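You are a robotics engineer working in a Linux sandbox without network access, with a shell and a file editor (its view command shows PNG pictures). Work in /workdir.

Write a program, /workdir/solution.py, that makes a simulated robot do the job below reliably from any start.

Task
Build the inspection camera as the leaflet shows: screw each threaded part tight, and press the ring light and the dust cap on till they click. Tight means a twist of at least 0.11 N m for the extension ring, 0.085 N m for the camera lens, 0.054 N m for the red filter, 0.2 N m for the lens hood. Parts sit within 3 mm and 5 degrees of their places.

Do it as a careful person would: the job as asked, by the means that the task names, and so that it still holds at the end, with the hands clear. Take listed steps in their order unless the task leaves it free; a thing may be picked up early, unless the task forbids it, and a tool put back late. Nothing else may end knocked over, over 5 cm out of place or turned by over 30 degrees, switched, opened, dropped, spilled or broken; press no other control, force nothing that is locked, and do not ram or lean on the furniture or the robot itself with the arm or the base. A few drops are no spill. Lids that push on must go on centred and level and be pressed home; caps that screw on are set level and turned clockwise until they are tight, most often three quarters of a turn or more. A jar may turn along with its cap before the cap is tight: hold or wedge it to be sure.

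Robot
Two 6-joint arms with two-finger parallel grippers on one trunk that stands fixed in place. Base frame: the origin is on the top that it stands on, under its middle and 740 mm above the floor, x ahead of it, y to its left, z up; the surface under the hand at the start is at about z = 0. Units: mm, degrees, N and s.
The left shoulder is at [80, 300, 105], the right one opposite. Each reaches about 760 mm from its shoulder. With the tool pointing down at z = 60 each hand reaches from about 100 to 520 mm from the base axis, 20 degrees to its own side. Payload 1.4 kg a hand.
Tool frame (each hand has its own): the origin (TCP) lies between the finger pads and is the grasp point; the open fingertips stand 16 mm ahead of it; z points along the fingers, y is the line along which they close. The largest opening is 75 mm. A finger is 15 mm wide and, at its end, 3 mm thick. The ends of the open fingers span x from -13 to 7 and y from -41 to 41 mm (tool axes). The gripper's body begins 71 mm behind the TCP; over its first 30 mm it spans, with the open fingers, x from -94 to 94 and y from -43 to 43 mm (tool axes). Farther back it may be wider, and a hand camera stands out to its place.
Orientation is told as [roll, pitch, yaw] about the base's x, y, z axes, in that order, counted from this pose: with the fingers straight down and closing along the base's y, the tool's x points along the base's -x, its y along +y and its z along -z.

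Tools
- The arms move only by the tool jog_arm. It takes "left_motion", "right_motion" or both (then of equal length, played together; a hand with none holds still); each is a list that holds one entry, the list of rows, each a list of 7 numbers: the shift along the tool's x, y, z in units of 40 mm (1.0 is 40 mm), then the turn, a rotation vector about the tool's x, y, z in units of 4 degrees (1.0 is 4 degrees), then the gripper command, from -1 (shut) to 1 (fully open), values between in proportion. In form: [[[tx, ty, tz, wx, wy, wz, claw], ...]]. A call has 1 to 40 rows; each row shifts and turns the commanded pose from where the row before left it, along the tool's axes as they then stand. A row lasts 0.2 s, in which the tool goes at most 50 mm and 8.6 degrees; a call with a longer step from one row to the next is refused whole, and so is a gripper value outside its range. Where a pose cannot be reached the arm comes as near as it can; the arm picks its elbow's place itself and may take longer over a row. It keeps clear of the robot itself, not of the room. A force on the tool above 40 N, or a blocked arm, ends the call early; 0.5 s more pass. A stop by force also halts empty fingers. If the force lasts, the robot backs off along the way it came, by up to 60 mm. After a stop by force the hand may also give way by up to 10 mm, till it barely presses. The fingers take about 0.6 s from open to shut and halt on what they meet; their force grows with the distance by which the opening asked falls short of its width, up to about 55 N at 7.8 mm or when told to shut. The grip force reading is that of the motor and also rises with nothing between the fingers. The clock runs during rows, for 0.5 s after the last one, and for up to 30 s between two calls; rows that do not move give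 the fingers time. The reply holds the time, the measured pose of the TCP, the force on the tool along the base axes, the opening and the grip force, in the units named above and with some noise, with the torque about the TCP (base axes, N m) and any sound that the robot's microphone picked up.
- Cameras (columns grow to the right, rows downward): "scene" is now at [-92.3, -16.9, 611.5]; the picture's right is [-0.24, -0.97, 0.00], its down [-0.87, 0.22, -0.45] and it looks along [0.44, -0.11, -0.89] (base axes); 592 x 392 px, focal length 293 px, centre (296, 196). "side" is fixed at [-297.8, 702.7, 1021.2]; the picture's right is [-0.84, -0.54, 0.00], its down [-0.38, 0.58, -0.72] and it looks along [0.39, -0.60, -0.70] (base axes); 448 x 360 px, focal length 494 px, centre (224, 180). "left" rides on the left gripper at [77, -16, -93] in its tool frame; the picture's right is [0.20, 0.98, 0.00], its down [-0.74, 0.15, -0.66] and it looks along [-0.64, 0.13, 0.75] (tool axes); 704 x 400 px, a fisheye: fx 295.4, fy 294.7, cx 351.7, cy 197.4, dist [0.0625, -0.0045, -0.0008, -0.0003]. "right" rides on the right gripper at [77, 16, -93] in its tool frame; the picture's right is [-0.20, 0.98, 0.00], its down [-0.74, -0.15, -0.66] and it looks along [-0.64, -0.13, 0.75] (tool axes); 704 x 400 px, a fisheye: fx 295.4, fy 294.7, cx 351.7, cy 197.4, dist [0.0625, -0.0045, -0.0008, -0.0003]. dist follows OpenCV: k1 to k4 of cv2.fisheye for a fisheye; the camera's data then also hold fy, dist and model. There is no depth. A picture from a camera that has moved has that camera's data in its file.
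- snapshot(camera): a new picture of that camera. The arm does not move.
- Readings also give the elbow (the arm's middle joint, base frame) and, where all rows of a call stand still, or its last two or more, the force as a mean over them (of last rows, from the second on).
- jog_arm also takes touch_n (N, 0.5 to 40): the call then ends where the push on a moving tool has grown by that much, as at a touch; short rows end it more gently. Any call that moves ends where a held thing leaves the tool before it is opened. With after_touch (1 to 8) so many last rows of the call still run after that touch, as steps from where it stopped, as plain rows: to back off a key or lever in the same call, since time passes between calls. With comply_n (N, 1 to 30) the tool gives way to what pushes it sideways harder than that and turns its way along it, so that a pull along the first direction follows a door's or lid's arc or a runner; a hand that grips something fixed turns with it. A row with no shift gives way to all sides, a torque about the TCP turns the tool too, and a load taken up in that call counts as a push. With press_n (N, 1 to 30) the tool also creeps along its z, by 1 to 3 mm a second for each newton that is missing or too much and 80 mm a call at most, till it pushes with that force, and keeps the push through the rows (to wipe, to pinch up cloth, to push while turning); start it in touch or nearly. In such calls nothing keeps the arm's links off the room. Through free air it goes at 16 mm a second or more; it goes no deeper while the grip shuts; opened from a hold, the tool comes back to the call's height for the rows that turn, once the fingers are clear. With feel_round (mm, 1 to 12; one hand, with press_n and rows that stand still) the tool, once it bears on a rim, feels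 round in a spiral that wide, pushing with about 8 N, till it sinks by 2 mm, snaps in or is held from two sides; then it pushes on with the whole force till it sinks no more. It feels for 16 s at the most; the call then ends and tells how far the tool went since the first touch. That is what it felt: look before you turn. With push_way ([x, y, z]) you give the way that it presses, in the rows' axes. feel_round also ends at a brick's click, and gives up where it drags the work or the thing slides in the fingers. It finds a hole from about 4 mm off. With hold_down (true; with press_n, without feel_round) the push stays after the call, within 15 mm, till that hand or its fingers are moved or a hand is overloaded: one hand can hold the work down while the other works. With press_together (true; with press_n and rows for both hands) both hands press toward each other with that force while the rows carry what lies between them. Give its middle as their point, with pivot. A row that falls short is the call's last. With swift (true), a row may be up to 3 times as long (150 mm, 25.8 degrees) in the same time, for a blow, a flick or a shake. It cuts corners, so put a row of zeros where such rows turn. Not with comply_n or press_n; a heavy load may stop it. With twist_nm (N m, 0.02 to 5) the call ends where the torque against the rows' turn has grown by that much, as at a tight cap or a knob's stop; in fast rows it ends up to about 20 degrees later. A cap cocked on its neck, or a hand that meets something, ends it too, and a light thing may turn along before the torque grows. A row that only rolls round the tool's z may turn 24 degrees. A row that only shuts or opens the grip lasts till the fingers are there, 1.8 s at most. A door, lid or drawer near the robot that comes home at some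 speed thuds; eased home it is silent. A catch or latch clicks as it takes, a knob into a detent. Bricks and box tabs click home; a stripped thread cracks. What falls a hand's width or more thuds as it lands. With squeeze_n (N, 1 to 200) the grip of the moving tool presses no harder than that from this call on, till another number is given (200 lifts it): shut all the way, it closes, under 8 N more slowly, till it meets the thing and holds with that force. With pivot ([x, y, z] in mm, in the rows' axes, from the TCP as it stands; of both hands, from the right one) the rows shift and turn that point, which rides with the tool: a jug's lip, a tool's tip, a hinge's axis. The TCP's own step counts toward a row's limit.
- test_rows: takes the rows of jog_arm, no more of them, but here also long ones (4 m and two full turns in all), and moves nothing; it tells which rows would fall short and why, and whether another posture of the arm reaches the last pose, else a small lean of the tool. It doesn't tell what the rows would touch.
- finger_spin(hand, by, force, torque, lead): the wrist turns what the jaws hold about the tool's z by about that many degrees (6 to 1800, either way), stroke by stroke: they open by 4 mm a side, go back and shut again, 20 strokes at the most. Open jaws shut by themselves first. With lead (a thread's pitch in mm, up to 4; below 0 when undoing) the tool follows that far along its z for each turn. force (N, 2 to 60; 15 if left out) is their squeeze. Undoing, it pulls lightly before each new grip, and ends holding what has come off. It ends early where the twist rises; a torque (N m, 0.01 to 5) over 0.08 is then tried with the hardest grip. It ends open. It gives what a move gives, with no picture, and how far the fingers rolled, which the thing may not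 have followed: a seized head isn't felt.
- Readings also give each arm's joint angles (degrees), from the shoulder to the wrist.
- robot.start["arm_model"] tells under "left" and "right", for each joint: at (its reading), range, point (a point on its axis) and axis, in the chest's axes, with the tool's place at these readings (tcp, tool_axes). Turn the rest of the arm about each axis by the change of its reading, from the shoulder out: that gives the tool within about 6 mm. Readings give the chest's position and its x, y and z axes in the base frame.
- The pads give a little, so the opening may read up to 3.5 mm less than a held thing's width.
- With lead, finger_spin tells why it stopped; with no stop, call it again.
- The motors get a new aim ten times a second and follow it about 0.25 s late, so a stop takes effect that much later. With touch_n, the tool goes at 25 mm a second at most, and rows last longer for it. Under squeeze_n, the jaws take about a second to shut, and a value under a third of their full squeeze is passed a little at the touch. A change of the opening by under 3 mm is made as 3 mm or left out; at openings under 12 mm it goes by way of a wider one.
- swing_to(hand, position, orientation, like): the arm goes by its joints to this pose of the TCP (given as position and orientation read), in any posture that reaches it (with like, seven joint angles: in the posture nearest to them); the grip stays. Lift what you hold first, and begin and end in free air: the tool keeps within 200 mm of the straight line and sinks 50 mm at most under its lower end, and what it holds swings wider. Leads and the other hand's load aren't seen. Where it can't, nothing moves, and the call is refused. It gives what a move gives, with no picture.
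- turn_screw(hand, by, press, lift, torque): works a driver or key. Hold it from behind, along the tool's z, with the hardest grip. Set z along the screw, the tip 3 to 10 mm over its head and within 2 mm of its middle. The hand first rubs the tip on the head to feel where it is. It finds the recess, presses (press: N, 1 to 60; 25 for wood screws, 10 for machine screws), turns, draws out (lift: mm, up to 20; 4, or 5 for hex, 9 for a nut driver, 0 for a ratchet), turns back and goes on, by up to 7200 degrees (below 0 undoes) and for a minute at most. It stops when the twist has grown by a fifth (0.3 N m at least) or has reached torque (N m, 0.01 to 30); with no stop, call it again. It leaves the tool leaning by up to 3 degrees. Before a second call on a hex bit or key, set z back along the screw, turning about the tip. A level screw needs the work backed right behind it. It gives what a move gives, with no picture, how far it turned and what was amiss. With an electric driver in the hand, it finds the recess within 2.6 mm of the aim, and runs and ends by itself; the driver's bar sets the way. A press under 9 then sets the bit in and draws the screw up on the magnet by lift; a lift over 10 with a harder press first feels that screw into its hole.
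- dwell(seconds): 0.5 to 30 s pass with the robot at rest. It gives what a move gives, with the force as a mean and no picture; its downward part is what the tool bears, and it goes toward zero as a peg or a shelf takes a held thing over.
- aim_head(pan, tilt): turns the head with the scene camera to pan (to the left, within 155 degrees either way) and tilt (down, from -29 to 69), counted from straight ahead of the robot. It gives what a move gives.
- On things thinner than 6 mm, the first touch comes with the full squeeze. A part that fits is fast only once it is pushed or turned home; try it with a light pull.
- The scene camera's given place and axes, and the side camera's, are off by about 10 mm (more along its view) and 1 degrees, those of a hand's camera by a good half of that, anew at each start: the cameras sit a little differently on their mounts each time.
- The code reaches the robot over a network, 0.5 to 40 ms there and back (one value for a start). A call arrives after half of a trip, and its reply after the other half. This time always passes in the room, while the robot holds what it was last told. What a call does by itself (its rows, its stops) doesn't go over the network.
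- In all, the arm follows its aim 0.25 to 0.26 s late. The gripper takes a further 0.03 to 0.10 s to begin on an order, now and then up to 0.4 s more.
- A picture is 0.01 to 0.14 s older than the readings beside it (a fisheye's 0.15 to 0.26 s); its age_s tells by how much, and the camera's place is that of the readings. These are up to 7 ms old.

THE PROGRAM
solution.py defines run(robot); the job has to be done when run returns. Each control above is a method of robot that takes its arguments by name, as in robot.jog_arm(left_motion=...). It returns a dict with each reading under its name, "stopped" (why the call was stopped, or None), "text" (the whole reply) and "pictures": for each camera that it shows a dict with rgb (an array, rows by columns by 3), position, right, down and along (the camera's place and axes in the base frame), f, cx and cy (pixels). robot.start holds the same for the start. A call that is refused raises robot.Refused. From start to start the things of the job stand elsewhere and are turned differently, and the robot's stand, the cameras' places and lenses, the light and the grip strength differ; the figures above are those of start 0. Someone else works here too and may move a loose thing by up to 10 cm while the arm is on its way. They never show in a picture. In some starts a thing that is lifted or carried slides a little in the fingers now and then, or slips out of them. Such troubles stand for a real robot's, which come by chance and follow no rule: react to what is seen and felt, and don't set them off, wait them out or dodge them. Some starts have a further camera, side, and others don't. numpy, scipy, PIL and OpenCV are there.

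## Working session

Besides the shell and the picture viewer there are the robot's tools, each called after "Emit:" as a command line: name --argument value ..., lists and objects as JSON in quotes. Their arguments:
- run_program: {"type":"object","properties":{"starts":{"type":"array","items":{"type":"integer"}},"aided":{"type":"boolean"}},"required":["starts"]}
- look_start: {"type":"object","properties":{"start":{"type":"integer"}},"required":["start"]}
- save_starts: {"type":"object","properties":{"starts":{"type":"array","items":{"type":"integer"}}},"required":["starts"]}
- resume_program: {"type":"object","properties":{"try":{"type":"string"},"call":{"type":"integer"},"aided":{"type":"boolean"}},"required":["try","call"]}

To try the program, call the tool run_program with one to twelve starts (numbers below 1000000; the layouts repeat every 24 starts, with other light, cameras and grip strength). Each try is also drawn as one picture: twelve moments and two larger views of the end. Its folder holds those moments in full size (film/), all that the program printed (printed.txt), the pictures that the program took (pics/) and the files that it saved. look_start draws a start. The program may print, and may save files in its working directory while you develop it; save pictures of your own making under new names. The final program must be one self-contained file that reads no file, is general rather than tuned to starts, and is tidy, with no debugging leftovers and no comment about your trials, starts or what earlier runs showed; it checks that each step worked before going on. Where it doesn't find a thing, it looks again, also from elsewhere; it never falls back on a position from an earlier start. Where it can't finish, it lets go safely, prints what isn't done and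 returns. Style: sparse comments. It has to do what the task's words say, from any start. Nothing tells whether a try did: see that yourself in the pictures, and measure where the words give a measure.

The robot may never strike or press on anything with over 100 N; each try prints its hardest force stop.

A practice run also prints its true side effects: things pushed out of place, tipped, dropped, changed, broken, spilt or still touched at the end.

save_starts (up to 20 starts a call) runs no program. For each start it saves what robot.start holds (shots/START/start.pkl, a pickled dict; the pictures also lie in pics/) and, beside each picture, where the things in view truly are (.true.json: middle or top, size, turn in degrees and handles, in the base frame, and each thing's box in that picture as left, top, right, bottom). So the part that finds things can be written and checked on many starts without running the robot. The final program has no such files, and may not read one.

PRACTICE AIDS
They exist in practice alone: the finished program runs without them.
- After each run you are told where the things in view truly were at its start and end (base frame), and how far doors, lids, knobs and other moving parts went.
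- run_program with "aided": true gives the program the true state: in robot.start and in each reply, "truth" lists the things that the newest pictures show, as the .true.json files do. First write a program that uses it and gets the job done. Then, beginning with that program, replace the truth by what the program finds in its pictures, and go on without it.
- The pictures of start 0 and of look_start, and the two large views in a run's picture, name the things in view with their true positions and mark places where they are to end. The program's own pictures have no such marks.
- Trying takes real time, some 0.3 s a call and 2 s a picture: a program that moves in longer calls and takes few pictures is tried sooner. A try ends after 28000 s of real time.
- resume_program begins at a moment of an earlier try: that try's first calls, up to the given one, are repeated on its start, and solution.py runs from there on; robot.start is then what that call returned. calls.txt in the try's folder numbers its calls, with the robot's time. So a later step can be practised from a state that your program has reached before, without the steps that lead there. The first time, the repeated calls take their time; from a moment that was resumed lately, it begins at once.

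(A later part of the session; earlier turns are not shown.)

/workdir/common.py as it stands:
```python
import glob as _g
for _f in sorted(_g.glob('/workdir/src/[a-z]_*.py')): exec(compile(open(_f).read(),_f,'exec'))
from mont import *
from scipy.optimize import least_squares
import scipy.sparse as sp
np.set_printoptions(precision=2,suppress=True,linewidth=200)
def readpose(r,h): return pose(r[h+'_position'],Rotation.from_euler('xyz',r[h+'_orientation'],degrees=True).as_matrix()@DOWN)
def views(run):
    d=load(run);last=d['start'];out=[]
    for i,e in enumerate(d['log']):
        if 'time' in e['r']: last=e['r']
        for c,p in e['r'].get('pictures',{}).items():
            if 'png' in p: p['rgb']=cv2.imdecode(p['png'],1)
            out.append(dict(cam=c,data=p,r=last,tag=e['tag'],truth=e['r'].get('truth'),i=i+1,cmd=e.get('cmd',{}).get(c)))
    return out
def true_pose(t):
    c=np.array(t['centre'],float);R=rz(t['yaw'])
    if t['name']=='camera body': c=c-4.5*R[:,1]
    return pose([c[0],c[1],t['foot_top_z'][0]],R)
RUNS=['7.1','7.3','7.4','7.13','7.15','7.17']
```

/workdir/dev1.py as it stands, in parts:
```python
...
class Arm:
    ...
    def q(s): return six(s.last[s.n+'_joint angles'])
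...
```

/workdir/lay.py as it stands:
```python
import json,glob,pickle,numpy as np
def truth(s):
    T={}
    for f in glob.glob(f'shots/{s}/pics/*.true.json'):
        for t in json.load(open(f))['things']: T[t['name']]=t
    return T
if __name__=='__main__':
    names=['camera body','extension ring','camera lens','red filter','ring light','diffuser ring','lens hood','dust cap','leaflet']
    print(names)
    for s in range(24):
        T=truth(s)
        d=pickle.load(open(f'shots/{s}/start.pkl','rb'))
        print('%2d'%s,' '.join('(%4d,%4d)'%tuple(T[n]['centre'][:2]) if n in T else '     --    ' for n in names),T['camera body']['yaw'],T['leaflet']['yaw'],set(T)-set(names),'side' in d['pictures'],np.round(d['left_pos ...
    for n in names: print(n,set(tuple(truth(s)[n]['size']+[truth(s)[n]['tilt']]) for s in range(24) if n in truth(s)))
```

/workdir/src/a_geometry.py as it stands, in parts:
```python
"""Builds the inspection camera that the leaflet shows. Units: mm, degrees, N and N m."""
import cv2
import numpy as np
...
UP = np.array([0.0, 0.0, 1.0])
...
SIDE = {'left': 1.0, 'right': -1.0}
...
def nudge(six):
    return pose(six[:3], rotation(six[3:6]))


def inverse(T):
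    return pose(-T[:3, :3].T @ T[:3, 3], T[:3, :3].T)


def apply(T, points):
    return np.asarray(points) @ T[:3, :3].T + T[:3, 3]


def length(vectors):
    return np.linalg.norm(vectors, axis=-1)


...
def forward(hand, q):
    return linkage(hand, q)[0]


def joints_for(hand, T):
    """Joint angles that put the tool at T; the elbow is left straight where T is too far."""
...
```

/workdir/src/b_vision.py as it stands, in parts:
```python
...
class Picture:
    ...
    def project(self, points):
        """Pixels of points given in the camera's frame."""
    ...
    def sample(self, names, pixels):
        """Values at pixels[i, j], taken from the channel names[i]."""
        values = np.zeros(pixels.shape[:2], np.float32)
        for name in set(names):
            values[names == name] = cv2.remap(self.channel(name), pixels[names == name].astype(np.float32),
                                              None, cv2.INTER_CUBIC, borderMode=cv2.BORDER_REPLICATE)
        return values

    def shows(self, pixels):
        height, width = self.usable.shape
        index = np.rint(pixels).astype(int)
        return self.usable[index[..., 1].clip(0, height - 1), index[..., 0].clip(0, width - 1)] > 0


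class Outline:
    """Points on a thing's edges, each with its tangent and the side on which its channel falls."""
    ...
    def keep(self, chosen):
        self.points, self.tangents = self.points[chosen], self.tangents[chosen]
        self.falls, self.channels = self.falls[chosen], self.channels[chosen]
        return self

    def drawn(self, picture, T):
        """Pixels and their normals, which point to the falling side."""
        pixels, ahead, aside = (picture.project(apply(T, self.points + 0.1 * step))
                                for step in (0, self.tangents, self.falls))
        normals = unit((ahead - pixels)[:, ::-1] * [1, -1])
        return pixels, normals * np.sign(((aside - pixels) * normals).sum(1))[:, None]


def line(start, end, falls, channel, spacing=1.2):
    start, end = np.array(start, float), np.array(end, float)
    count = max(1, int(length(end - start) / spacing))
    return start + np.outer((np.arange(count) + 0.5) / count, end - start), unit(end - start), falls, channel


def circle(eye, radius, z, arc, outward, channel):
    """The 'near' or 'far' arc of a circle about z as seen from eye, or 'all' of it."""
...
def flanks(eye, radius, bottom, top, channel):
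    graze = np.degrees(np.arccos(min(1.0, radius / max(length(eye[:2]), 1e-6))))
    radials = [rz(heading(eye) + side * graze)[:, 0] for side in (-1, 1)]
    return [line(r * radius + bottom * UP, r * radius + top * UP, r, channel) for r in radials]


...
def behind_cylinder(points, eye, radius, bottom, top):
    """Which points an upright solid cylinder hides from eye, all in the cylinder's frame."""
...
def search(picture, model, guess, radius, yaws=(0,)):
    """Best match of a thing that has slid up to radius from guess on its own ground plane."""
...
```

View /workdir/start0/pics/000_scene.png

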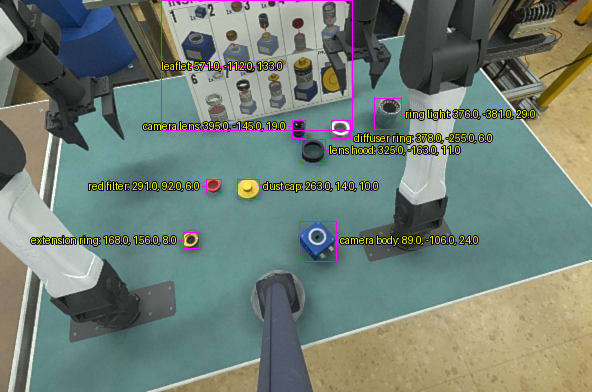

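View /workdir/start0/pics/000_right.png

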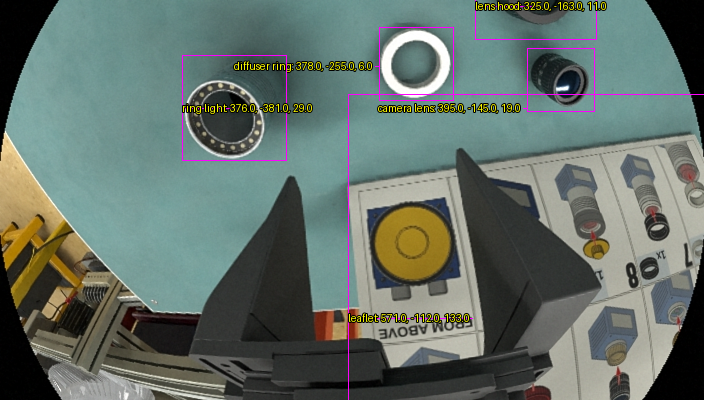

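View /workdir/start0/pics/000_side.png

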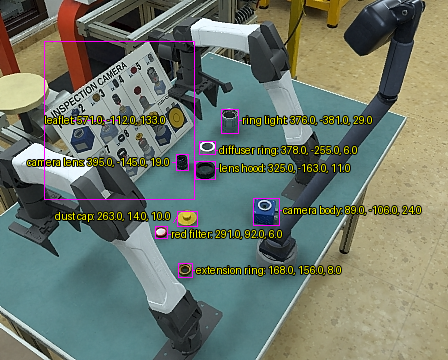

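```bash
cd /workdir && python3 lay.py; cat e3.py e4.py; cat kin.py; ls runs/006_start1 runs/006_start1/film | head -40; cat runs/006_start1/printed.txt | cut -c1-330 | tail -40
```

```text
['camera body', 'extension ring', 'camera lens', 'red filter', 'ring light', 'diffuser ring', 'lens hood', 'dust cap', 'leaflet']
 0 (  89,-106) ( 168, 156) ( 395,-145) ( 291,  92) ( 376,-381) ( 378,-255) ( 325,-163) ( 263,  14) ( 571,-112) 114.0 -89.0 set() True [399. 292.] [ 400. -292.]
 1 ( 252,   6) ( 173,  75) ( 377, -34) ( 260, 250) ( 256,  96) ( 368,-150) ( 256,-167) ( 388, 105) ( 564, -11) -109.0 -88.0 set() True [400. 292.] [ 401. -293.]
 2 ( 389, -68) ( 249,-170) ( 167,  43) ( 319, -12) ( 126,-141) ( 209, -95) ( 298,-253) ( 321,  98) ( 571,-121) -180.0 -86.0 set() True [400. 292.] [ 400. -293.]
 3 ( 147, -59) ( 353, 204) ( 223, 209) ( 159, 214) ( 333, -85) ( 337,-222) ( 223,  94) ( 225,   1) ( 526,  46) -84.0 -90.0 set() True [400. 292.] [ 399. -292.]
 4 ( 215, -95) ( 325, 170) ( 262, 180) ( 118,  68) ( 306, -96) ( 262,  -1) ( 332,-243) ( 282,  93) ( 558,  42) 80.0 -94.0 set() True [399. 292.] [ 399. -296.]
 5 ( 120, -11) ( 301,  85) ( 142, -99) ( 309, 184) ( 245,  -6) ( 154,-184) ( 127, 109) ( 184, 292) ( 497, -80) -96.0 -98.0 set() True [400. 293.] [ 307. -293.]
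 6 ( 211,-147) ( 127, 131) ( 393, 132) ( 261, 133) ( 389,-297) ( 306,-173) ( 299,  56) ( 389, -39) ( 565, -77) 159.0 -91.0 set() True [399. 293.] [ 400. -293.]
 7 ( 271, 188) ( 365,  97) ( 284,-181) ( 149,  87) ( 182, -21) ( 284, -26) ( 283,-337) ( 405, -11) ( 572, -69) -176.0 -92.0 set() True [398. 293.] [ 400. -293.]
 8 ( 333, -73) ( 235, -48) ( 307,-168) ( 301, 177) ( 172,-354) ( 281,-292) ( 235,-203) ( 225,-119) ( 553,-233) 66.0 -80.0 set() True [399. 293.] [ 400. -293.]
 9 ( 293,-320) ( 230,-215) ( 357,-142) ( 256,-122) (  87, -90) ( 401, -29) ( 233, -47) ( 214,  65) ( 573,-101) -16.0 -88.0 set() True [400. 292.] [ 400. -292.]
10 ( 197, -54) ( 104, -28) ( 408,  -2) ( 240,  44) ( 430,-123) ( 138,-243) ( 160,  87) ( 240, 183) ( 552, 168) 41.0 -89.0 set() True [400. 292.] [ 400. -292.]
11 ( 227,-155) ( 344, 173) ( 154, 129) ( 232,  13) ( 358,-352) ( 151,-432) ( 268,-247) ( 350,-266) ( 580, -44) 9.0 -88.0 set() True [399. 292.] [ 399. -292.]
12 ( 255, 134) ( 229,  39) ( 315, 263) (   8, 149) (  92,-111) ( 300,-299) ( 351,-117) ( 194, -86) ( 564, -96) -47.0 -96.0 set() True [399. 293.] [ 400. -293.]
13 ( 312, -97) ( 303,  69) ( 169, -43) ( 343, 165) ( 306,-185) ( 240,-293) ( 113,-161) ( 219, 104) ( 533, -14) 94.0 -94.0 set() True [400. 292.] [ 400. -292.]
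14 ( 206,-177) ( 281, -24) ( 256, -89) ( 126, 143) ( 115,-150) ( 246,-297) ( 353, -95) ( 219,  53) ( 546, -91) 173.0 -81.0 set() True [399. 292.] [ 400. -292.]
15 ( 278,   6) ( 383, 103) ( 312,  89) ( 238, 112) ( 411, -43) ( 268, -90) ( 115,  62) ( 190, 217) ( 576,  58) 174.0 -88.0 set() True [400. 291.] [ 400. -292.]
16 ( 251,  66) ( 154, 198) ( 299,-105) ( 349,  -9) ( 158,-182) ( 291,-253) (  60, -84) ( 269, 262) ( 531,-122) -126.0 -92.0 set() True [394. 292.] [ 400. -292.]
17 ( 283, -20) ( 128, -67) ( 172,-134) ( 362,-116) ( 293,-204) ( 208,-261) ( 326,-310) ( 159,   0) ( 563, -65) 150.0 -92.0 set() True [401. 293.] [ 400. -292.]
18 ( 128,-118) ( 219, -82) ( 274, 303) ( 245,  73) (  51, 131) ( 177,  70) ( 322,  64) ( 394, 343) ( 516,  36) 160.0 -87.0 set() True [399. 292.] [ 400. -294.]
19 ( 281, 163) ( 116,-184) ( 186, 187) ( 372, -22) ( 153,  10) ( 321, -91) ( 286,   2) ( 377, 116) ( 587, -84) 79.0 -90.0 set() True [400. 292.] [ 401. -293.]
20 ( 295, -55) ( 376,-100) ( 147, 164) ( 408,  63) ( 294, 123) ( 181,-323) ( 170, -59) ( 185, 281) ( 564,-124) 94.0 -89.0 set() True [401. 292.] [ 401. -293.]
21 ( 232, -71) ( 348,   9) ( 309, 227) ( 400, 296) ( 362, -85) ( 287,  79) (  82,  93) ( 189,  89) ( 555, 153) 64.0 -96.0 set() True [398. 292.] [ 400. -293.]
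22 ( 280, 201) ( 294,  29) ( 408,-116) ( 237, -14) ( 313,-127) ( 351,-313) ( 234,-245) ( 379,  83) ( 568,-133) -19.0 -86.0 set() True [398. 292.] [ 398. -292.]
23 ( 393,-154) ( 256, 189) (  90,  12) ( 280,  -8) ( 292,-234) ( 253,  99) ( 208,-135) ( 328, 199) ( 591,  44) -112.0 -90.0 set() True [398. 293.] [ 400. -293.]
camera body {(56.0, 65.0, 48.0, 0)}
extension ring {(31.0, 31.0, 16.0, 0)}
camera lens {(32.0, 32.0, 38.0, 0)}
red filter {(32.0, 32.0, 12.0, 0)}
ring light {(54.0, 54.0, 58.0, 0)}
diffuser ring {(49.0, 49.0, 12.0, 0)}
lens hood {(58.0, 58.0, 21.0, 0)}
dust cap {(52.0, 52.0, 20.0, 0)}
leaflet {(420.0, 193.0, 265.0, 0)}
def main(robot):
    L=Arm(robot,'left');R=Arm(robot,'right')
    T={t['name']:t for t in robot.start['truth']}
    a=L;name='extension ring';h=22
    c=np.array(T[name]['centre'])-[9,4,0]
    Rr=rpy([0,0,-63])
    a.swing([c[0],c[1],80],Rr)
    place(a,np.array([c[0],c[1],50]),Rr,tries=1)
    place(a,np.array([c[0],c[1],h]),Rr);a.show(name)
    robot.snapshot(camera=a.n)
    a.go(a.p,g=-1,hold=5,squeeze_n=25);a.show('shut');brief(a,name)
    a.go(a.p+[0,0,80])
    b=axis(T['camera body'])
    Rr=rpy([0,0,-20])
    p=np.array([b[0]-6,b[1]-6,80])
    for k in range(3):
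        place(a,p,Rr,tries=2);a.show('over');brief(a,name,'camera body')
        p=a.pos+np.r_[b[:2],48+8+3]-axis(tr(a,name))
    robot.snapshot(camera=a.n)
    for k in range(4):
        p=p-[0,0,2]
        place(a,p,Rr,tries=1,verbose=False);a.show('down');brief(a,name,'camera body')
    q=qmeas(a)
    for f in(5,10,20,30,10):
        a.go(*fk(a.n,q+qpush(a,q,f)),hold=5);a.show(f'press {f}');brief(a,name,'camera body')
    robot.snapshot(camera=a.n)
    p=a.pos
    for k in range(1,7):
        rows=[]
        for j in range(4):
            q=ik(a.n,p,rz(-20*(k-1)-5*(j+1))@Rr)
            rows+=a.rows(*fk(a.n,q+qpush(a,q,10)))
        a.jog(rows+still(a,3));a.show('turn');brief(a,name,'camera body')
    robot.snapshot(camera=a.n)
    for k in range(3):
        a.last=robot.finger_spin(hand=a.n,by=360,force=15,torque=0.15,lead=1.0);a.show('spin');brief(a,name,'camera body')
    print(a.last['text'])
    robot.snapshot(camera=a.n)
def main(robot):
    L=Arm(robot,'left');R=Arm(robot,'right')
    rng=np.random.default_rng(int(robot.start['left_position'][0]*10))
    for a,b in((L,R),(R,L)):
        s=SIDE[a.n]
        b.swing([250,-400*s,140],rpy([0,0,-25*s]))
        if a is L:
            a.swing([250,400*s,140],rpy([0,0,25*s]))
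            robot.aim_head(pan=0,tilt=62);robot.tag='scene'
            r=robot.snapshot(camera='scene')
        else: a.swing([250,400*s,140],rpy([0,0,25*s]))
        robot.tag='fingers'
        for g in(-0.2,1):
            a.go(a.p,g=g,hold=3);robot.snapshot(camera=a.n)
        for t in r['truth']:
            if t['name']=='leaflet': continue
            c=axis(t);robot.tag=t['name']
            az=np.degrees(np.arctan2(c[1]-300*s,c[0]-60))
            for k in range(7 if t['name']=='camera body' else 2):
                for _ in range(50):
                    p=np.r_[c[:2]+rng.normal(0,10,2),rng.uniform(92,135) if k else 92]
                    Rr=rpy([rng.normal(0,2),rng.normal(0,2),az+rng.uniform(-1,1)*(105 if c[0]<340 else 30)])
                    if margin(a.n,p,Rr)>3 and np.hypot(*p[:2])>130 and p[0]<395: break
                else: continue
                try: a.swing(p+[0,0,5],Rr)
                except robot.Refused: continue
                a.go(p,hold=4)
                robot.snapshot(camera=a.n)
                if k==0:
                    a.go([c[0],c[1],2*c[2]+28],hold=4,step=25)
                    robot.snapshot(camera=a.n)
                    a.go(p+[0,0,5])
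import numpy as np
from scipy.spatial.transform import Rotation as Rot
DOWN = np.diag([-1.0, 1.0, -1.0])
SIDE = {'left': 1.0, 'right': -1.0}
Q_LOW = np.array([-148.0, -88, 2, -88, 2, -118])
Q_HIGH = np.array([173.0, 118, 175, 88, 178, 118])
def rot(v): return Rot.from_rotvec(v, degrees=True).as_matrix()
def rotvec(R): return Rot.from_matrix(R).as_rotvec(degrees=True)
def rx(a): c,s=np.cos(np.radians(a)),np.sin(np.radians(a)); return np.array([[1,0,0],[0,c,-s],[0,s,c]])
def ry(a): c,s=np.cos(np.radians(a)),np.sin(np.radians(a)); return np.array([[c,0,s],[0,1,0],[-s,0,c]])
def rz(a): c,s=np.cos(np.radians(a)),np.sin(np.radians(a)); return np.array([[c,-s,0],[s,c,0],[0,0,1]])
def rpy(o): return Rot.from_euler('xyz',o,degrees=True).as_matrix()@DOWN
def eul(R): return Rot.from_matrix(R@DOWN).as_euler('xyz',degrees=True)
def fk(hand,q,full=False):
    s=SIDE[hand]
    p=np.array([60,300*s,105.]);R=rz(-s*q[0]);P=[p];A=[np.array([0,0,-s])]
    for link,a in(([20,0,0],q[1]),([0,0,264],q[2]-90),([245,0,60],q[3]-90)):
        p=p+R@link;P.append(p);A.append(R[:,1]);R=R@ry(a)
    p=p+R@[0,0,-74];P.append(p);A.append(s*R[:,0]);R=R@rx(s*(q[4]-90))
    P.append(p);A.append(s*R[:,2]);R=R@rz(s*q[5])
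    p=p+R@[-44,0,-166.3]
    return (p,R@DOWN,np.array(P),np.array(A)) if full else (p,R@DOWN)
def ik(hand,p,R):
    s=SIDE[hand]
    w=np.asarray(p)+R@[-44,0,-166.3]-[60,300*s,105]
    az=np.degrees(np.arctan2(w[1],w[0]))
    M=rz(-az)@R@DOWN
    pitch=np.degrees(np.arctan2(M[0,2],M[2,2]));q5=np.degrees(np.arcsin(-M[1,2]));q6=np.degrees(np.arctan2(M[1,0],M[1,1]))
    v=np.array([np.hypot(w[0],w[1])-20,0,w[2]])+ry(pitch)@[0,0,74]
    d=np.linalg.norm(v);a,b=264.,np.hypot(245,60)
    if d>=a+b or d<30: return None
    q2=np.degrees(np.arctan2(v[0],v[2])-np.arccos((a*a+d*d-b*b)/(2*a*d)))
    q3=180-np.degrees(np.arccos((a*a+b*b-d*d)/(2*a*b))-np.arctan2(60,245))
    return np.array([-s*az,q2,q3,pitch-q2-q3+180,90+s*q5,s*q6])
def margin(hand,p,R):
    q=ik(hand,p,R)
    return -99 if q is None else min((q-Q_LOW).min(),(Q_HIGH-q).min(),q[2]-20)
def jac(hand,q):
    p,R,P,A=fk(hand,q,True)
    return np.vstack([np.cross(A,p-P).T/1000,A.T])
runs/006_start1:
calls.txt
film
film.png
log.pkl
pics
printed.txt
solution.py

runs/006_start1/film:
00_0s.png
01_5s.png
02_11s.png
03_19s.png
04_24s.png
05_29s.png
06_34s.png
07_39s.png
08_45s.png
09_50s.png
10_110s.png
11_114s.png
       extension [248.0, 9.0, 54.0] yaw -131.0 tilt 0 z [46.0, 62.0] | camera bo [253.0, 7.0, 24.0] yaw -109.0 tilt 0 z [0.0, 48.0]
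29 turn l t 48.5 cmd [233.7   0.   44.2] pos [240.5, 3.6, 63.0] [0.2, -0.3, -78.4] F [0.5, 2.0, 7.5] [-0.13, -0.01, 0.1] op 29.9 23.6 dq [ 0.93  2.39  1.11 -1.67 -0.89 -0.67]  
       extension [249.0, 8.0, 54.0] yaw -151.0 tilt 0 z [46.0, 62.0] | camera bo [253.0, 7.0, 24.0] yaw -109.0 tilt 0 z [0.0, 48.0]
30 turn l t 50.5 cmd [231.    0.8  44. ] pos [242.2, 2.5, 62.7] [0.4, 0.5, -98.1] F [2.6, -1.7, 10.7] [-0.14, 0.06, 0.07] op 29.9 23.3 dq [ 0.85  1.41  2.34 -2.04 -2.09 -1.05]  
       extension [249.0, 8.0, 54.0] yaw -171.0 tilt 0 z [46.0, 62.0] | camera bo [253.0, 7.0, 24.0] yaw -109.0 tilt 0 z [0.0, 48.0]
31 turn l t 52.4 cmd [228.3   2.8  43.8] pos [243.5, 1.0, 62.3] [0.7, 0.7, -118.2] F [1.3, -1.7, 9.9] [-0.18, -0.07, 0.04] op 29.9 23.3 dq [ 0.79  1.21  2.44 -1.09 -2.95 -0.91]  
       extension [248.0, 8.0, 54.0] yaw 169.0 tilt 0 z [46.0, 62.0] | camera bo [253.0, 7.0, 24.0] yaw -109.0 tilt 0 z [0.0, 48.0]
32 turn l t 54.3 cmd [225.8   6.   43.4] pos [244.6, -0.5, 62.5] [0.8, 0.8, -137.4] F [1.6, -0.3, 9.6] [-0.24, -0.14, 0.11] op 29.9 22.8 dq [ 0.85  1.02  2.65  0.11 -3.42 -1.85]  
       extension [248.0, 8.0, 54.0] yaw 150.0 tilt 0 z [46.0, 62.0] | camera bo [253.0, 7.0, 24.0] yaw -109.0 tilt 0 z [0.0, 48.0]
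34 spin l t 109.9 cmd [225.8   6.   43.4] pos [249.7, 0.7, 65.0] [2.4, 1.3, 17.6] F [0.1, -1.1, 1.2] [0.04, -0.01, -0.01] op 0.0 14.6 dq [  15.75   -2.78    8.65   -5.29   -2.12 -141.85] the grip shut on nothing {'fingers rolled': 4.0, 'strokes': 1}
       extension [230.0, 7.0, 54.0] yaw 145.0 tilt 0 z [46.0, 62.0] | camera bo [235.0, 6.0, 24.0] yaw -103.0 tilt 0 z [0.0, 48.0]
35 spin l t 111.9 cmd [225.8   6.   43.4] pos [249.6, 0.8, 64.9] [2.4, 1.3, 17.6] F [-0.2, -1.0, 0.9] [0.0, -0.03, -0.01] op 0.0 14.5 dq [  15.75   -2.78    8.65   -5.19   -2.12 -141.85] the jaws are shut, and hold nothing {'fingers rolled': 0.0, 'strokes': 0}
       extension [230.0, 7.0, 54.0] yaw 145.0 tilt 0 z [46.0, 62.0] | camera bo [235.0, 6.0, 24.0] yaw -103.0 tilt 0 z [0.0, 48.0]
36 spin l t 113.9 cmd [225.8   6.   43.4] pos [249.5, 0.9, 64.8] [2.4, 1.3, 17.6] F [2.2, -0.8, 0.6] [0.04, -0.01, -0.01] op 0.0 14.3 dq [  15.75   -2.78    8.55   -5.19   -2.12 -141.85] the jaws are shut, and hold nothing {'fingers rolled': 0.0, 'strokes': 0}
       extension [230.0, 7.0, 54.0] yaw 145.0 tilt 0 z [46.0, 62.0] | camera bo [235.0, 6.0, 24.0] yaw -103.0 tilt 0 z [0.0, 48.0]
time: 113.9
left_position: [249.5, 0.9, 64.8]
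left_orientation: [2.4, 1.3, 17.6]
left_ft_force: [2.2, -0.8, 0.6]
left_mean force: [0.38, -0.48, 0.51]
left_ft_torque: [0.04, -0.01, -0.01]
left_opening: 0.0
left_gripper_force: 14.3
left_joint angles: [50.8, 24.7, 0.0, 88.4, 69.6, 89.7, 68.4]
left_elbow: [142.1, 199.1, 345.2]
right_position: [400.9, -293.0, 122.3]
right_orientation: [0.9, 0.2, -0.4]
right_ft_force: [0.4, -0.8, 0.3]
right_mean force: [-0.09, -0.06, 0.09]
right_ft_torque: [0.01, 0.0, -0.01]
right_opening: 75.0
right_gripper_force: 0.0
right_joint angles: [0.6, 25.7, 0.0, 73.7, 80.9, 89.1, 1.0]
right_elbow: [194.0, -298.0, 342.9]
chest position: [0.1, 0.0, 105.1]
chest axes: [[1.0, 0.0, 0.0], [0.0, 1.0, 0.0], [0.0, 0.0, 1.0]]
head pan, tilt: [-1.1, 57.4]
fingers rolled: 0.0
strokes: 0
stopped: the jaws are shut, and hold nothing
```

```bash
cd /workdir && cat > src/c_parts.py <<'EOF'

# ---------------------------------------------------------------- the parts

@dataclass(eq=False)
class Part:
    name: str
    radius: float
    height: float
    grip: float         # height of the fingertips over its foot
    seat: float         # height of its foot in the finished camera
    edges: tuple        # (arc, radius, z, outward, channel) or ('flanks', radius, bottom, top, channel)
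    solids: tuple       # (radius, bottom, top)
    twist: float = 0.0
    clicks: bool = False

    def pieces(self, eye):
        found = []
        for kind, radius, z, more, channel in self.edges:
            if kind == 'box':
                found += box(eye, radius, z, more, channel)
            elif kind == 'flanks':
                found += flanks(eye, radius, z, more, channel)
            else:
                found.append(circle(eye, radius, z, kind, more, channel))
        return found


BODY = Part('camera body', 28, 48, 18, 0,
            (('box', 27.3, 40.4, 2, 'blue'), ('far', 18.1, 47.6, -1, 'blue'),
             ('near', 17.9, 47.4, 1, 'pale'), ('near', 13.4, 47.7, -1, 'pale')), ())
EXTENSION = Part('extension ring', 15.5, 16, 6.5, 44,
                 (('far', 15.6, 15.8, 1, 'yellow'), ('near', 14.9, 3.3, 1, 'yellow'),
                  ('flanks', 15.5, 5, 15, 'yellow')), ((15.5, 4, 16),), twist=0.11)
LENS = Part('camera lens', 16, 38, 20, 56,
            (('far', 15.7, 37, 1, 'dark'), ('near', 15.9, 4.6, 1, 'dark'),
             ('flanks', 16.3, 6, 30, 'dark')), ((16, 4, 38),), twist=0.085)
FILTER = Part('red filter', 16, 12, 5, 91,
              (('far', 16, 11.8, 1, 'red'), ('near', 16, 3.4, 1, 'dark'), ('flanks', 15.9, 4, 11, 'red'),
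               ('near', 16.2, 10.9, 1, 'red')), ((16, 3, 12),), twist=0.054)
LIGHT = Part('ring light', 27, 58, 22, 42,
             (('far', 26.9, 58.1, 1, 'grey'), ('near', 26.9, 57.4, 1, 'grey'), ('near', 25.4, 58.4, -1, 'pale'),
              ('far', 25.2, 56.8, -1, 'pale')), ((27, 0, 58),), clicks=True)
DIFFUSER = Part('diffuser ring', 24.4, 12, 6, 95,
                (('far', 24.4, 11.9, 1, 'pale'), ('near', 24.3, 0.3, 1, 'pale'), ('flanks', 24.2, 1, 11, 'pale'),
                 ('near', 17.6, 11.6, -1, 'pale')), ((24.4, 0, 12),))
HOOD = Part('lens hood', 29, 21, 7, 95,
            (('far', 29.3, 20.5, 1, 'dark'), ('near', 29, 0.3, 1, 'dark'), ('flanks', 29.5, 1, 20, 'dark'),
             ('near', 21.5, 19.7, -1, 'dark')), ((29, 0, 21),), twist=0.2)
CAP = Part('dust cap', 26, 20, 8.5, 112,
           (('far', 26, 6.5, 1, 'yellow'), ('near', 25.9, 5.2, 1, 'yellow')), ((26, 4, 7), (11, 7, 20)), clicks=True)
PARTS = (BODY, EXTENSION, LENS, FILTER, LIGHT, DIFFUSER, HOOD, CAP)

FINGERTIP = 16.7
FINGER_EDGE = np.array([[7.24, 20.25, -41.22], [7.27, 7.58, -10.72], [7.32, 2.68, 16.94], [6.6, 0.13, 16.65],
                        [-3.57, 0.05, 16.6], [-16.29, 0.11, 2.87], [-24.38, 0.62, -6.12], [-40.29, 0.06, -18.31]])
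FINGER_ROOT = np.array([[-94, 0, -65], [8, 0, -70], [8, 32, -70], [8, 28, -58]])
MOUNT = {'left': (77.55, -16.17, -93.14, -34.35, -27.95, 74.69),
         'right': (77.52, 16.06, -93.26, -29.49, -36.24, 96.81)}


def on_finger(points, opening, side):
    return (points + [0, opening / 2, 0]) * [1, side, 1]


def finger_outline(opening):
    pieces = []
    for side in (-1, 1):
        corners = on_finger(FINGER_EDGE, opening, side)
        for k, falls in enumerate([(0, side, 0)] * 2 + [(1, 0, 1)] + [(0, -side, 0)] * 4):
            pieces.append(line(corners[k], corners[k + 1], np.array(falls), 'dark'))
    return Outline(pieces)


def mask_fingers(picture, mount, opening):
    for side in (-1, 1):
        corners = on_finger(np.vstack([FINGER_EDGE, FINGER_ROOT]), opening, side)
        border = np.vstack([np.linspace(a, b, 5) for a, b in zip(corners, np.roll(corners, -1, 0))])
        pixels = np.rint(picture.project(apply(inverse(mount), border))).astype(np.int32)
        cv2.fillPoly(picture.usable, [pixels], 0)
        cv2.polylines(picture.usable, [pixels], True, 0, 9)
    picture.usable[305:] = 0


def stack_outline(stack, T, blockers=()):
    """Visible edges of [(part, height)] on one axis at T; blockers are other [(part, pose)] in view."""
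    eye, pieces = inverse(T)[:3, 3], []
    for part, height in stack:
        for points, tangents, falls, channel in part.pieces(eye - height * UP):
            points = points + height * UP
            seen = np.ones(len(points), bool)
            for other, level in stack:
                for radius, bottom, top in other.solids[other is part:]:
                    if other is part or PARTS.index(other) > PARTS.index(part) or other is LIGHT and part is DIFFUSER:
                        seen &= ~behind_cylinder(points, eye, radius + 1.5, level + bottom - 1, level + top + 1)
            pieces.append((points[seen], np.broadcast_to(tangents, points.shape)[seen],
                           np.broadcast_to(falls, points.shape)[seen], channel))
    outline = Outline(pieces)
    for other, at in blockers:
        points = apply(inverse(at) @ T, outline.points)
        for radius, bottom, top in other.solids or ((38, 0, other.height),):
            hidden = behind_cylinder(points, inverse(at)[:3, 3], radius + 2, bottom - 1, top + 1)
            outline.keep(~hidden)
            points = points[~hidden]
    return outline

EOF
cat > src/d_belief.py <<'EOF'

# ---------------------------------------------------------------- estimation

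def gap(a, b):
    """The nudge that takes pose a to pose b."""
    T = inverse(a) @ b
    return np.r_[T[:3, 3], np.degrees(cv2.Rodrigues(T[:3, :3])[0].ravel())]


class Belief:
    """Kalman filter over unknowns of six numbers each: a small change of a reference pose."""

    def __init__(self):
        self.slots, self.references = {}, {}
        self.mean, self.covariance = np.zeros(0), np.zeros((0, 0))

    def reset(self, key, spread, reference=np.eye(4), mean=0.0):
        if key not in self.slots:
            self.slots[key] = np.arange(6) + len(self.mean)
            self.mean, self.covariance = np.pad(self.mean, (0, 6)), np.pad(self.covariance, (0, 6))
        self.references[key] = reference
        self.forget(key, np.ones(6), mean, spread)

    def forget(self, key, share, mean, spread):
        slot = self.slots[key]
        self.mean[slot] += share * (mean - self.mean[slot])
        self.covariance[slot] *= (1 - share)[:, None]
        self.covariance[:, slot] *= 1 - share
        self.loosen(key, np.sqrt(1 - (1 - share) ** 2) * spread)

    def loosen(self, key, spread):
        self.covariance[self.slots[key], self.slots[key]] += np.square(spread)

    def numbers(self, key):
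        return self.mean[self.slots[key]]

    def pose(self, key):
        return self.references[key] @ nudge(self.numbers(key))

    def slopes(self, function, keys):
        value, slopes = function(), np.zeros((6, len(self.mean)))
        for index in np.concatenate([self.slots[key] for key in keys]):
            self.mean[index] += 0.01
            slopes[:, index] = gap(value, function()) / 0.01
            self.mean[index] -= 0.01
        return value, slopes

    def spread(self, function, keys):
        slopes = self.slopes(function, keys)[1]
        return np.sqrt(np.diag(slopes @ self.covariance @ slopes.T))

    def derive(self, key, function, keys, kept, spread):
        """Makes key the pose that function gives; kept says which of its errors carry over."""
        value, slopes = self.slopes(function, keys)
        change = np.eye(len(self.mean))
        change[self.slots[key]] = slopes * np.array(kept)[:, None]
        self.covariance = change @ self.covariance @ change.T
        self.references[key], self.mean[self.slots[key]] = value, 0.0
        self.loosen(key, spread)

    def observe(self, function, keys, seen, information, bias, gate=30.0):
        """Takes in a sighting of the pose that function gives, unless it is too surprising."""
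        weight = np.linalg.solve(np.eye(6) + information * np.square(bias), information)
        before = self.mean.copy()
        for _ in range(3):
            value, slopes = self.slopes(function, keys)
            miss = slopes @ (self.mean - before) - gap(seen, value)
            trust = np.linalg.solve(np.eye(6) + weight @ slopes @ self.covariance @ slopes.T, weight)
            gain = self.covariance @ slopes.T @ trust
            step = before + gain @ miss - self.mean
            self.mean = self.mean + step
            if np.abs(step).max() < 0.3:
                break
        self.surprise = miss @ trust @ miss
        if self.surprise > gate:
            self.mean = before
            return False
        self.covariance = self.covariance - gain @ slopes @ self.covariance
        self.covariance = (self.covariance + self.covariance.T) / 2
        return True

EOF
sed -i 's/^import cv2$/from dataclasses import dataclass\n\nimport cv2/' src/a_geometry.py
cat > t_ekf.py <<'EOF'
from common import *
import time
PLAY=np.array([0.19,0.06,0.02,0.05,0.1,0.06])
class A:
    def __init__(s,B,h):
        s.B=B;s.h=h;s.keys=[(h,k) for k in('offsets','play','base','tool','mount')]
        B.reset((h,'offsets'),[.5,.6,.7,2.5,2.2,1.5]);B.reset((h,'play'),PLAY)
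        s.foot=pose([60,300*SIDE[h],0])
        B.reset((h,'base'),[9,6,3,.4,.4,.1],s.foot,[0,0,0,0,-.65,0]);B.reset((h,'tool'),[1.2,1.2,1.2,.4,.4,.4],mean=[-1.4,0,-2,.2,-.4,0])
        B.reset((h,'mount'),[4,4,7,.6,.6,.6],nudge(MOUNT[h]))
    def tool(s):
        B,h=s.B,s.h
        return B.pose((h,'base'))@inverse(s.foot)@forward(h,s.q+B.numbers((h,'offsets'))+B.numbers((h,'play')))@B.pose((h,'tool'))
    def cam(s): return s.tool()@s.B.pose((s.h,'mount'))
def shift_search(p,o,T):
    uv,n=o.drawn(p,T);sh=np.array([(x,y) for x in range(-36,37,2) for y in range(-36,37,2)])
    fall=p.sample(o.channels,uv[:,None]+sh-3*n[:,None])-p.sample(o.channels,uv[:,None]+sh+3*n[:,None])
    sc=np.tanh(fall/20).mean(0)
    return sc.max(),pose([*(sh[sc.argmax()]*length(T[:3,3])/295),0])@T
for r in sys.argv[1:] or RUNS:
    V=views(r);B=Belief();AR={h:A(B,h) for h in SIDE};N={p.name:p for p in PARTS};rng=np.random.default_rng(0);last={}
    E=[];t0=time.time();S=[]
    for v in V:
        for t in v['truth']:
            if t['name'] in N:
                T=true_pose(t)
                if t['name'] not in last or length(last[t['name']][:3,3]-T[:3,3])>3:
                    B.reset(N[t['name']],[8,8,.1,.05,.05,8*(t['name']=='camera body')],T@pose([*rng.normal(0,5,2),0]));last[t['name']]=T
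        if v['cam']=='scene': continue
        h=v['cam'];a=AR[h];p=Picture(v['data']);op=v['r'][h+'_opening']
        a.q=joints_for(h,readpose(v['r'],h))
        B.forget((h,'play'),np.ones(6),-PLAY*np.clip((joints_for(h,pose(*v['cmd']))-a.q)/.3,-1,1),PLAY*.6)
        if v['tag']=='fingers':
            fn=lambda:inverse(B.pose((h,'mount')));o=finger_outline(op)
            T=max((shift_search(p,o,pose([0,0,dz])@fn()) for dz in(-14,-7,0,7,14)),key=lambda x:x[0])[1]
            f=Fit(p,lambda T:finger_outline(op),T,[6,6,6,.6,.6,.6],(8,5,3,2,2))
            ok=B.observe(fn,[(h,'mount')],f.pose,f.information/4,[.15,.1,.15,.3,.3,.3],60)
            print(r,h,'fingers',f.support,ok,B.surprise,B.numbers((h,'mount')));continue
        mask_fingers(p,B.pose((h,'mount')),op)
        for part in sorted([q for q in PARTS if q in B.slots],key=lambda q:length((inverse(a.tool())@B.pose(q))[:2,3])):
            fn=lambda:inverse(a.cam())@B.pose(part);keys=a.keys+[part];T=fn()
            if length(T[:3,3])>300 or not p.shows(p.project(T[:3,3])): continue
            bl=[(q,inverse(a.cam())@B.pose(q)) for q in PARTS if q is not part and q in B.slots and length(B.pose(q)[:2,3]-B.pose(part)[:2,3])<130]
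            m=lambda T:stack_outline([(part,0)],T,bl)
            s=B.spread(fn,keys)
            f=Fit(p,m,search(p,m,T,3+3*s[:2].max()),[6,6,6,3,3,3])
            if f.support>.6 and f.count>40:
                ok=B.observe(fn,keys,f.pose,f.information/4,[.2,.2,.3,1,1,.3]);S.append(B.surprise)
                if part.name==v['tag']:
                    g=Fit(p,m,search(p,m,T,3+3*s[:2].max()),[6,6,.01,.01,.01,.01]);E.append(np.r_[gap(T,g.pose)[:2],s[:3]])
    E=np.array(E);print(r,'time %.1f'%(time.time()-t0),'surprise',np.percentile(S,[50,90,99]),(np.array(S)>30).sum(),len(S));print(length(E[:,:2]).round(1));print(length(E[:,2:4]).round(1))
    print([tuple(gap(last[q.name],B.pose(q))[:2].round(1).tolist()) for q in PARTS if q in B.slots])
    for a in AR.values(): print('tool spread',B.spread(a.tool,a.keys))
EOF
python3 t_ekf.py 7.1 7.4 7.15
```

```text
7.1 left fingers 0.8762376237623762 True 1.1521948227493481 [-0.95  3.33 -1.43  0.1   0.21  0.11]
7.1 left fingers 0.8762376237623762 True 0.269104595315377 [-0.97  3.42 -1.64  0.12  0.21  0.14]
7.1 right fingers 0.8712871287128713 True 10.435369530089538 [-2.35  0.49 21.79 -0.15 -0.23 -0.19]
7.1 right fingers 0.8861386138613861 True 0.4151822314606832 [-2.28  0.47 21.59 -0.2  -0.26 -0.18]
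7.1 time 5.4 surprise [ 2.91 12.44 68.8 ] 5 137
[12.1  0.9  3.8  1.7  2.3  1.1  1.   1.8  0.3  0.   0.8  3.4  0.1  0.8  0.3  0.8  0.4  0.6  1.1  0.6  9.7  0.3  1.8  0.7  0.2  0.6  0.1  0.1  0.8  0.7  1.2  0.8  0.6  0.6  0.5  0.8  0.8  1.2  2.6
  2.6  1.   0.4  0.8]
[24.5  1.2  4.7  1.   1.1  1.   0.9  1.   1.2  0.9  0.9 12.1  0.8  0.8  0.8  0.8  0.8  1.   0.9  0.9 22.2  1.2  3.7  1.4  0.9  0.9  0.9  1.   2.2  1.   0.9  1.1  1.   1.   1.   0.9  0.9  1.   1.
 11.9  0.8  0.7  0.7]
[(-1.6, -2.2), (0.8, -3.3), (-0.5, 4.6), (-4.9, -3.7), (-4.2, -0.2), (3.0, 2.3), (-2.5, -1.4), (-5.3, 2.0)]
tool spread [2.55 2.4  0.4  0.22 0.23 0.42]
tool spread [2.57 2.43 0.44 0.21 0.22 0.41]
7.4 left fingers 0.8861386138613861 True 1.730625319014283 [-0.53 -2.54 -1.97  0.57  0.08  0.06]
7.4 left fingers 0.8712871287128713 True 0.7770301451137982 [-0.55 -2.31 -2.16  0.69  0.09  0.12]
7.4 right fingers 0.8861386138613861 True 5.773853288178477 [-5.79  5.75 -2.94 -0.16  0.32 -0.29]
7.4 right fingers 0.8762376237623762 True 1.5200138018620737 [-6.08  5.88 -3.41 -0.16  0.46 -0.41]
7.4 time 5.8 surprise [ 2.69 25.73 92.79] 15 163
[13.6  3.4  4.5  5.3  7.   3.4  2.7  3.2  1.6  1.7  0.2  4.9  0.8  0.3  3.1  2.7  0.3  0.7  5.1  1.   0.8  1.3  0.6  0.9  0.3  0.1 15.7  0.4  0.8  1.5  1.2  0.8  0.7  0.7  0.6  0.8  0.4  0.8  0.8
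  1.2  1.3  0.7  0.3  1.6  0.4  0.8  0.7  0.6  0.6]
[24.8  1.4  1.4  1.5  4.1  1.2  1.3  1.2  2.   1.1  1.   1.7  1.   0.9  0.8  0.8  0.7  0.8  0.7  0.7  1.2  1.1  1.1  0.8  0.8  0.8 22.   1.   1.2  2.7  1.1  0.9  0.8  0.9  1.2  1.1  1.   1.3  1.1
  1.1  0.9  0.8  0.8  0.8  0.8  0.8  1.1  1.   1. ]
[(1.6, -1.1), (0.1, -3.8), (2.9, 0.6), (-1.3, 0.5), (1.4, -1.8), (-0.6, 1.1), (1.5, 3.5), (-1.6, 1.2)]
tool spread [2.61 2.41 0.34 0.2  0.24 0.41]
tool spread [2.56 2.47 0.36 0.21 0.23 0.41]
7.15 left fingers 0.8762376237623762 True 1.4905539414576605 [ 3.24  2.78  0.5   0.11  0.2  -0.18]
7.15 left fingers 0.8811881188118812 True 2.497933811826814 [ 3.24  3.01 -0.22  0.15  0.2  -0.19]
7.15 right fingers 0.8861386138613861 True 5.529128610331465 [-8.36 -2.36 -0.22  0.25  0.21  0.11]
7.15 right fingers 0.8811881188118812 True 1.1206366665107605 [-8.54 -2.31 -0.68  0.24  0.29  0.1 ]
7.15 time 5.9 surprise [ 2.09  8.37 39.  ] 3 178
[ 4.4  1.2  2.3  1.3  0.2  1.   1.3  0.4  1.5  0.6  0.7  0.6  0.4  0.7  0.7  0.2  0.5  0.7  0.5  0.5  2.2  1.6  0.2  0.4  0.5  1.2 20.4  0.8  3.   1.4  1.   0.5  0.3  0.1  0.5  0.4  1.8  1.2  0.4
  0.7  0.3  0.8  0.7  1.   0.4  0.7  0.6  0.6]
[24.8  1.4  2.   1.2  1.3  1.1  1.4  0.6  1.5  1.2  1.1  1.3  1.   0.9  0.8  0.8  0.8  0.7  0.7  0.7  0.9  0.7  0.7  0.8  0.6  0.6 22.3  1.3  2.5  1.8  1.1  1.1  1.1  0.5  1.2  0.9  0.9  1.2  1.1
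  1.1  1.   1.   1.   1.1  1.   0.9  0.9  0.9]
[(1.1, -2.8), (3.5, -2.7), (2.0, -2.6), (3.2, -0.5), (-2.3, -3.1), (0.7, 2.3), (-1.6, -1.9), (-3.4, -0.3)]
tool spread [2.59 2.52 0.33 0.21 0.24 0.41]
tool spread [2.42 2.6  0.35 0.22 0.22 0.41]
```

```bash
cd /workdir && sed -e 's/;S.append(B.surprise)/;S.append(B.surprise)\n                if len(S)<34: print(v["i"],v["tag"][:9],part.name[:9],"d %.0f sup %.2f n %d sur %.1f"%(length(T[:3,3]),f.support,f.count,B.surprise),gap(T,f.pose),B.numbers((h,"offsets")))/' t_ekf.py > /tmp/t2.py && PYTHONPATH=. python3 /tmp/t2.py 7.4 | head -38
```

```text
Traceback (most recent call last):
  File "/tmp/t2.py", line 1, in <module>
    from common import *
  File "/workdir/common.py", line 2, in <module>
    for _f in sorted(_g.glob('/workdir/src/[a-z]_*.py')): exec(compile(open(_f).read(),_f,'exec'))
                                                          ~~~~^^^^^^^^^^^^^^^^^^^^^^^^^^^^^^^^^^^^
  File "/workdir/src/a_geometry.py", line 4, in <module>
    import cv2
ModuleNotFoundError: No module named 'cv2'
```

```bash
cd /workdir && cp /tmp/t2.py t2.py && python3 t2.py 7.4 | head -38
```

```text
7.4 left fingers 0.8861386138613861 True 1.730625319014283 [-0.53 -2.54 -1.97  0.57  0.08  0.06]
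7.4 left fingers 0.8712871287128713 True 0.7770301451137982 [-0.55 -2.31 -2.16  0.69  0.09  0.12]
11 camera bo camera bo d 210 sup 0.85 n 329 sur 7.4 [10.93 -3.33  2.26  1.39  3.66 -0.59] [ 0.23  0.35  0.17  0.8   1.6  -0.36]
11 camera bo lens hood d 276 sup 0.62 n 233 sur 42.8 [  7.2   13.85 -11.8   -0.64  -3.97   0.04] [ 0.23  0.35  0.17  0.8   1.6  -0.36]
11 camera bo red filte d 274 sup 1.00 n 133 sur 26.0 [18.16 19.35 15.1   3.92 -0.9  -0.01] [ 0.21  0.29  0.1  -2.36  2.27  1.22]
13 camera bo camera bo d 193 sup 0.89 n 331 sur 102.8 [ 5.03  1.54  1.53  0.55 -2.19 -0.05] [ 0.21  0.29  0.1  -2.36  2.27  1.22]
13 camera bo red filte d 265 sup 1.00 n 133 sur 2.0 [ 0.87 -2.25  2.14  0.26 -0.79  0.  ] [ 0.19  0.27  0.14 -2.64  2.23  1.17]
17 camera bo camera bo d 210 sup 0.86 n 330 sur 86.6 [ 3.84  3.81 -0.7   3.31  0.62 -0.85] [ 0.19  0.27  0.14 -2.64  2.23  1.17]
17 camera bo lens hood d 267 sup 0.76 n 196 sur 6.1 [17.49  7.43  1.46  1.84 -1.43  0.  ] [ 0.33  0.22  0.18 -2.43  1.82  0.58]
17 camera bo red filte d 290 sup 1.00 n 132 sur 2.3 [ 1.04 -1.    2.09  0.29 -0.17 -0.  ] [ 0.3   0.18  0.22 -2.43  1.52  0.38]
20 camera bo camera bo d 237 sup 0.86 n 333 sur 64.1 [ 6.81 -1.09  1.85 -1.74 -1.52 -0.16] [ 0.3   0.18  0.22 -2.43  1.52  0.38]
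20 camera bo lens hood d 289 sup 0.90 n 234 sur 1.5 [ 0.03  1.81  0.41  1.08 -0.69  0.  ] [ 0.31  0.17  0.27 -2.43  1.18  0.66]
23 camera bo camera bo d 224 sup 0.88 n 332 sur 12.0 [ 6.75  1.88 -0.88 -2.27 -0.96 -1.03] [ 0.37  0.2   0.22 -2.48  0.64  1.94]
23 camera bo ring ligh d 261 sup 0.97 n 271 sur 1.2 [ 2.18  3.36  0.41  0.87 -0.6  -0.  ] [ 0.36  0.21  0.22 -2.53  0.67  1.9 ]
23 camera bo lens hood d 276 sup 0.78 n 234 sur 29.6 [-0.26 -5.07 -2.13 -0.03  1.11  0.  ] [ 0.54  0.21  0.26 -2.89  0.86  2.62]
26 camera bo camera bo d 225 sup 0.96 n 332 sur 81.6 [ 4.84 -0.73  2.39 -1.01 -1.19 -0.07] [ 0.54  0.21  0.26 -2.89  0.86  2.62]
26 camera bo lens hood d 277 sup 0.87 n 232 sur 7.8 [ 0.52  3.27  0.23  0.38 -0.61 -0.  ] [ 0.59  0.16  0.38 -2.93  0.84  2.86]
29 camera bo camera bo d 212 sup 0.92 n 333 sur 19.8 [-0.37  3.63  0.53  0.87  0.11 -0.01] [ 0.54  0.17 -0.09 -2.49  0.93  2.61]
29 camera bo ring ligh d 251 sup 1.00 n 175 sur 3.0 [-2.02  3.09  2.85  1.06  0.35  0.  ] [ 0.52  0.18 -0.06 -2.53  0.91  2.65]
29 camera bo diffuser  d 276 sup 0.96 n 77 sur 0.7 [-6.91 -3.06  1.02  0.    0.97  0.  ] [ 0.52  0.18 -0.05 -2.53  0.92  2.6 ]
32 camera bo camera bo d 201 sup 0.82 n 333 sur 51.4 [ 3.04  1.3   1.62 -0.26 -0.07  0.2 ] [ 0.52  0.18 -0.05 -2.53  0.92  2.6 ]
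32 camera bo ring ligh d 194 sup 0.92 n 165 sur 5.3 [ 2.27 -1.38  0.47 -1.08  0.08 -0.01] [ 0.54  0.2  -0.25 -2.33  0.91  2.79]
32 camera bo lens hood d 278 sup 0.78 n 234 sur 1.6 [-0.64  1.04  0.52  0.42 -0.1  -0.  ] [ 0.55  0.19 -0.35 -2.21  0.9   2.83]
32 camera bo red filte d 269 sup 0.99 n 133 sur 18.9 [-1.41 -1.55  1.28 -0.01  0.86 -0.  ] [ 0.55  0.29 -0.23 -2.63  0.81  2.07]
35 diffuser  diffuser  d 201 sup 0.96 n 182 sur 2.3 [ 0.43 -1.37  0.41  0.59  0.53  0.  ] [ 0.47  0.3  -0.11 -2.84  0.87  1.68]
35 diffuser  dust cap d 230 sup 1.00 n 118 sur 1.0 [4.66 0.93 0.79 0.33 0.45 0.  ] [ 0.45  0.28 -0.07 -2.84  0.88  1.72]
35 diffuser  camera bo d 205 sup 0.93 n 333 sur 1.7 [-0.27  0.7  -0.13  0.58 -0.12 -0.02] [ 0.44  0.31 -0.08 -2.85  0.89  1.74]
35 diffuser  ring ligh d 243 sup 1.00 n 96 sur 0.5 [ 2.07  1.85  1.31  0.89 -0.67 -0.  ] [ 0.44  0.31 -0.1  -2.85  0.89  1.75]
35 diffuser  camera le d 274 sup 0.97 n 122 sur 1.5 [-5.41 -0.34  1.08  0.09 -0.31  0.  ] [ 0.4   0.3  -0.05 -2.87  0.91  1.78]
35 diffuser  extension d 299 sup 0.98 n 95 sur 1.2 [ 5.23 -5.33 -0.85 -0.34  1.04 -0.01] [ 0.45  0.31 -0.07 -2.86  0.91  1.76]
37 diffuser  diffuser  d 167 sup 0.97 n 183 sur 6.0 [-0.75 -1.73  0.42 -0.03  0.24 -0.  ] [ 0.42  0.35  0.23 -3.29  0.97  1.82]
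37 diffuser  camera bo d 170 sup 0.92 n 333 sur 2.8 [-0.17  0.73  0.52  0.27 -0.01 -0.22] [ 0.42  0.31  0.14 -3.18  1.03  1.84]
37 diffuser  dust cap d 206 sup 1.00 n 110 sur 0.9 [ 0.17 -0.1   0.43  0.27  0.12  0.  ] [ 0.43  0.33  0.17 -3.22  1.05  1.88]
37 diffuser  camera le d 253 sup 0.94 n 122 sur 3.8 [-0.48  0.38  1.09 -1.47 -0.85  0.01] [ 0.43  0.35  0.2  -3.24  1.08  1.92]
37 diffuser  extension d 275 sup 0.96 n 95 sur 1.0 [-2.28 -0.41 -1.14 -0.63  1.4  -0.01] [ 0.43  0.35  0.2  -3.25  1.08  1.93]
7.4 right fingers 0.8861386138613861 True 5.773853288178477 [-5.79  5.75 -2.94 -0.16  0.32 -0.29]
7.4 right fingers 0.8762376237623762 True 1.5200138018620737 [-6.08  5.88 -3.41 -0.16  0.46 -0.41]
7.4 time 6.4 surprise [ 2.69 25.73 92.79] 15 163
```

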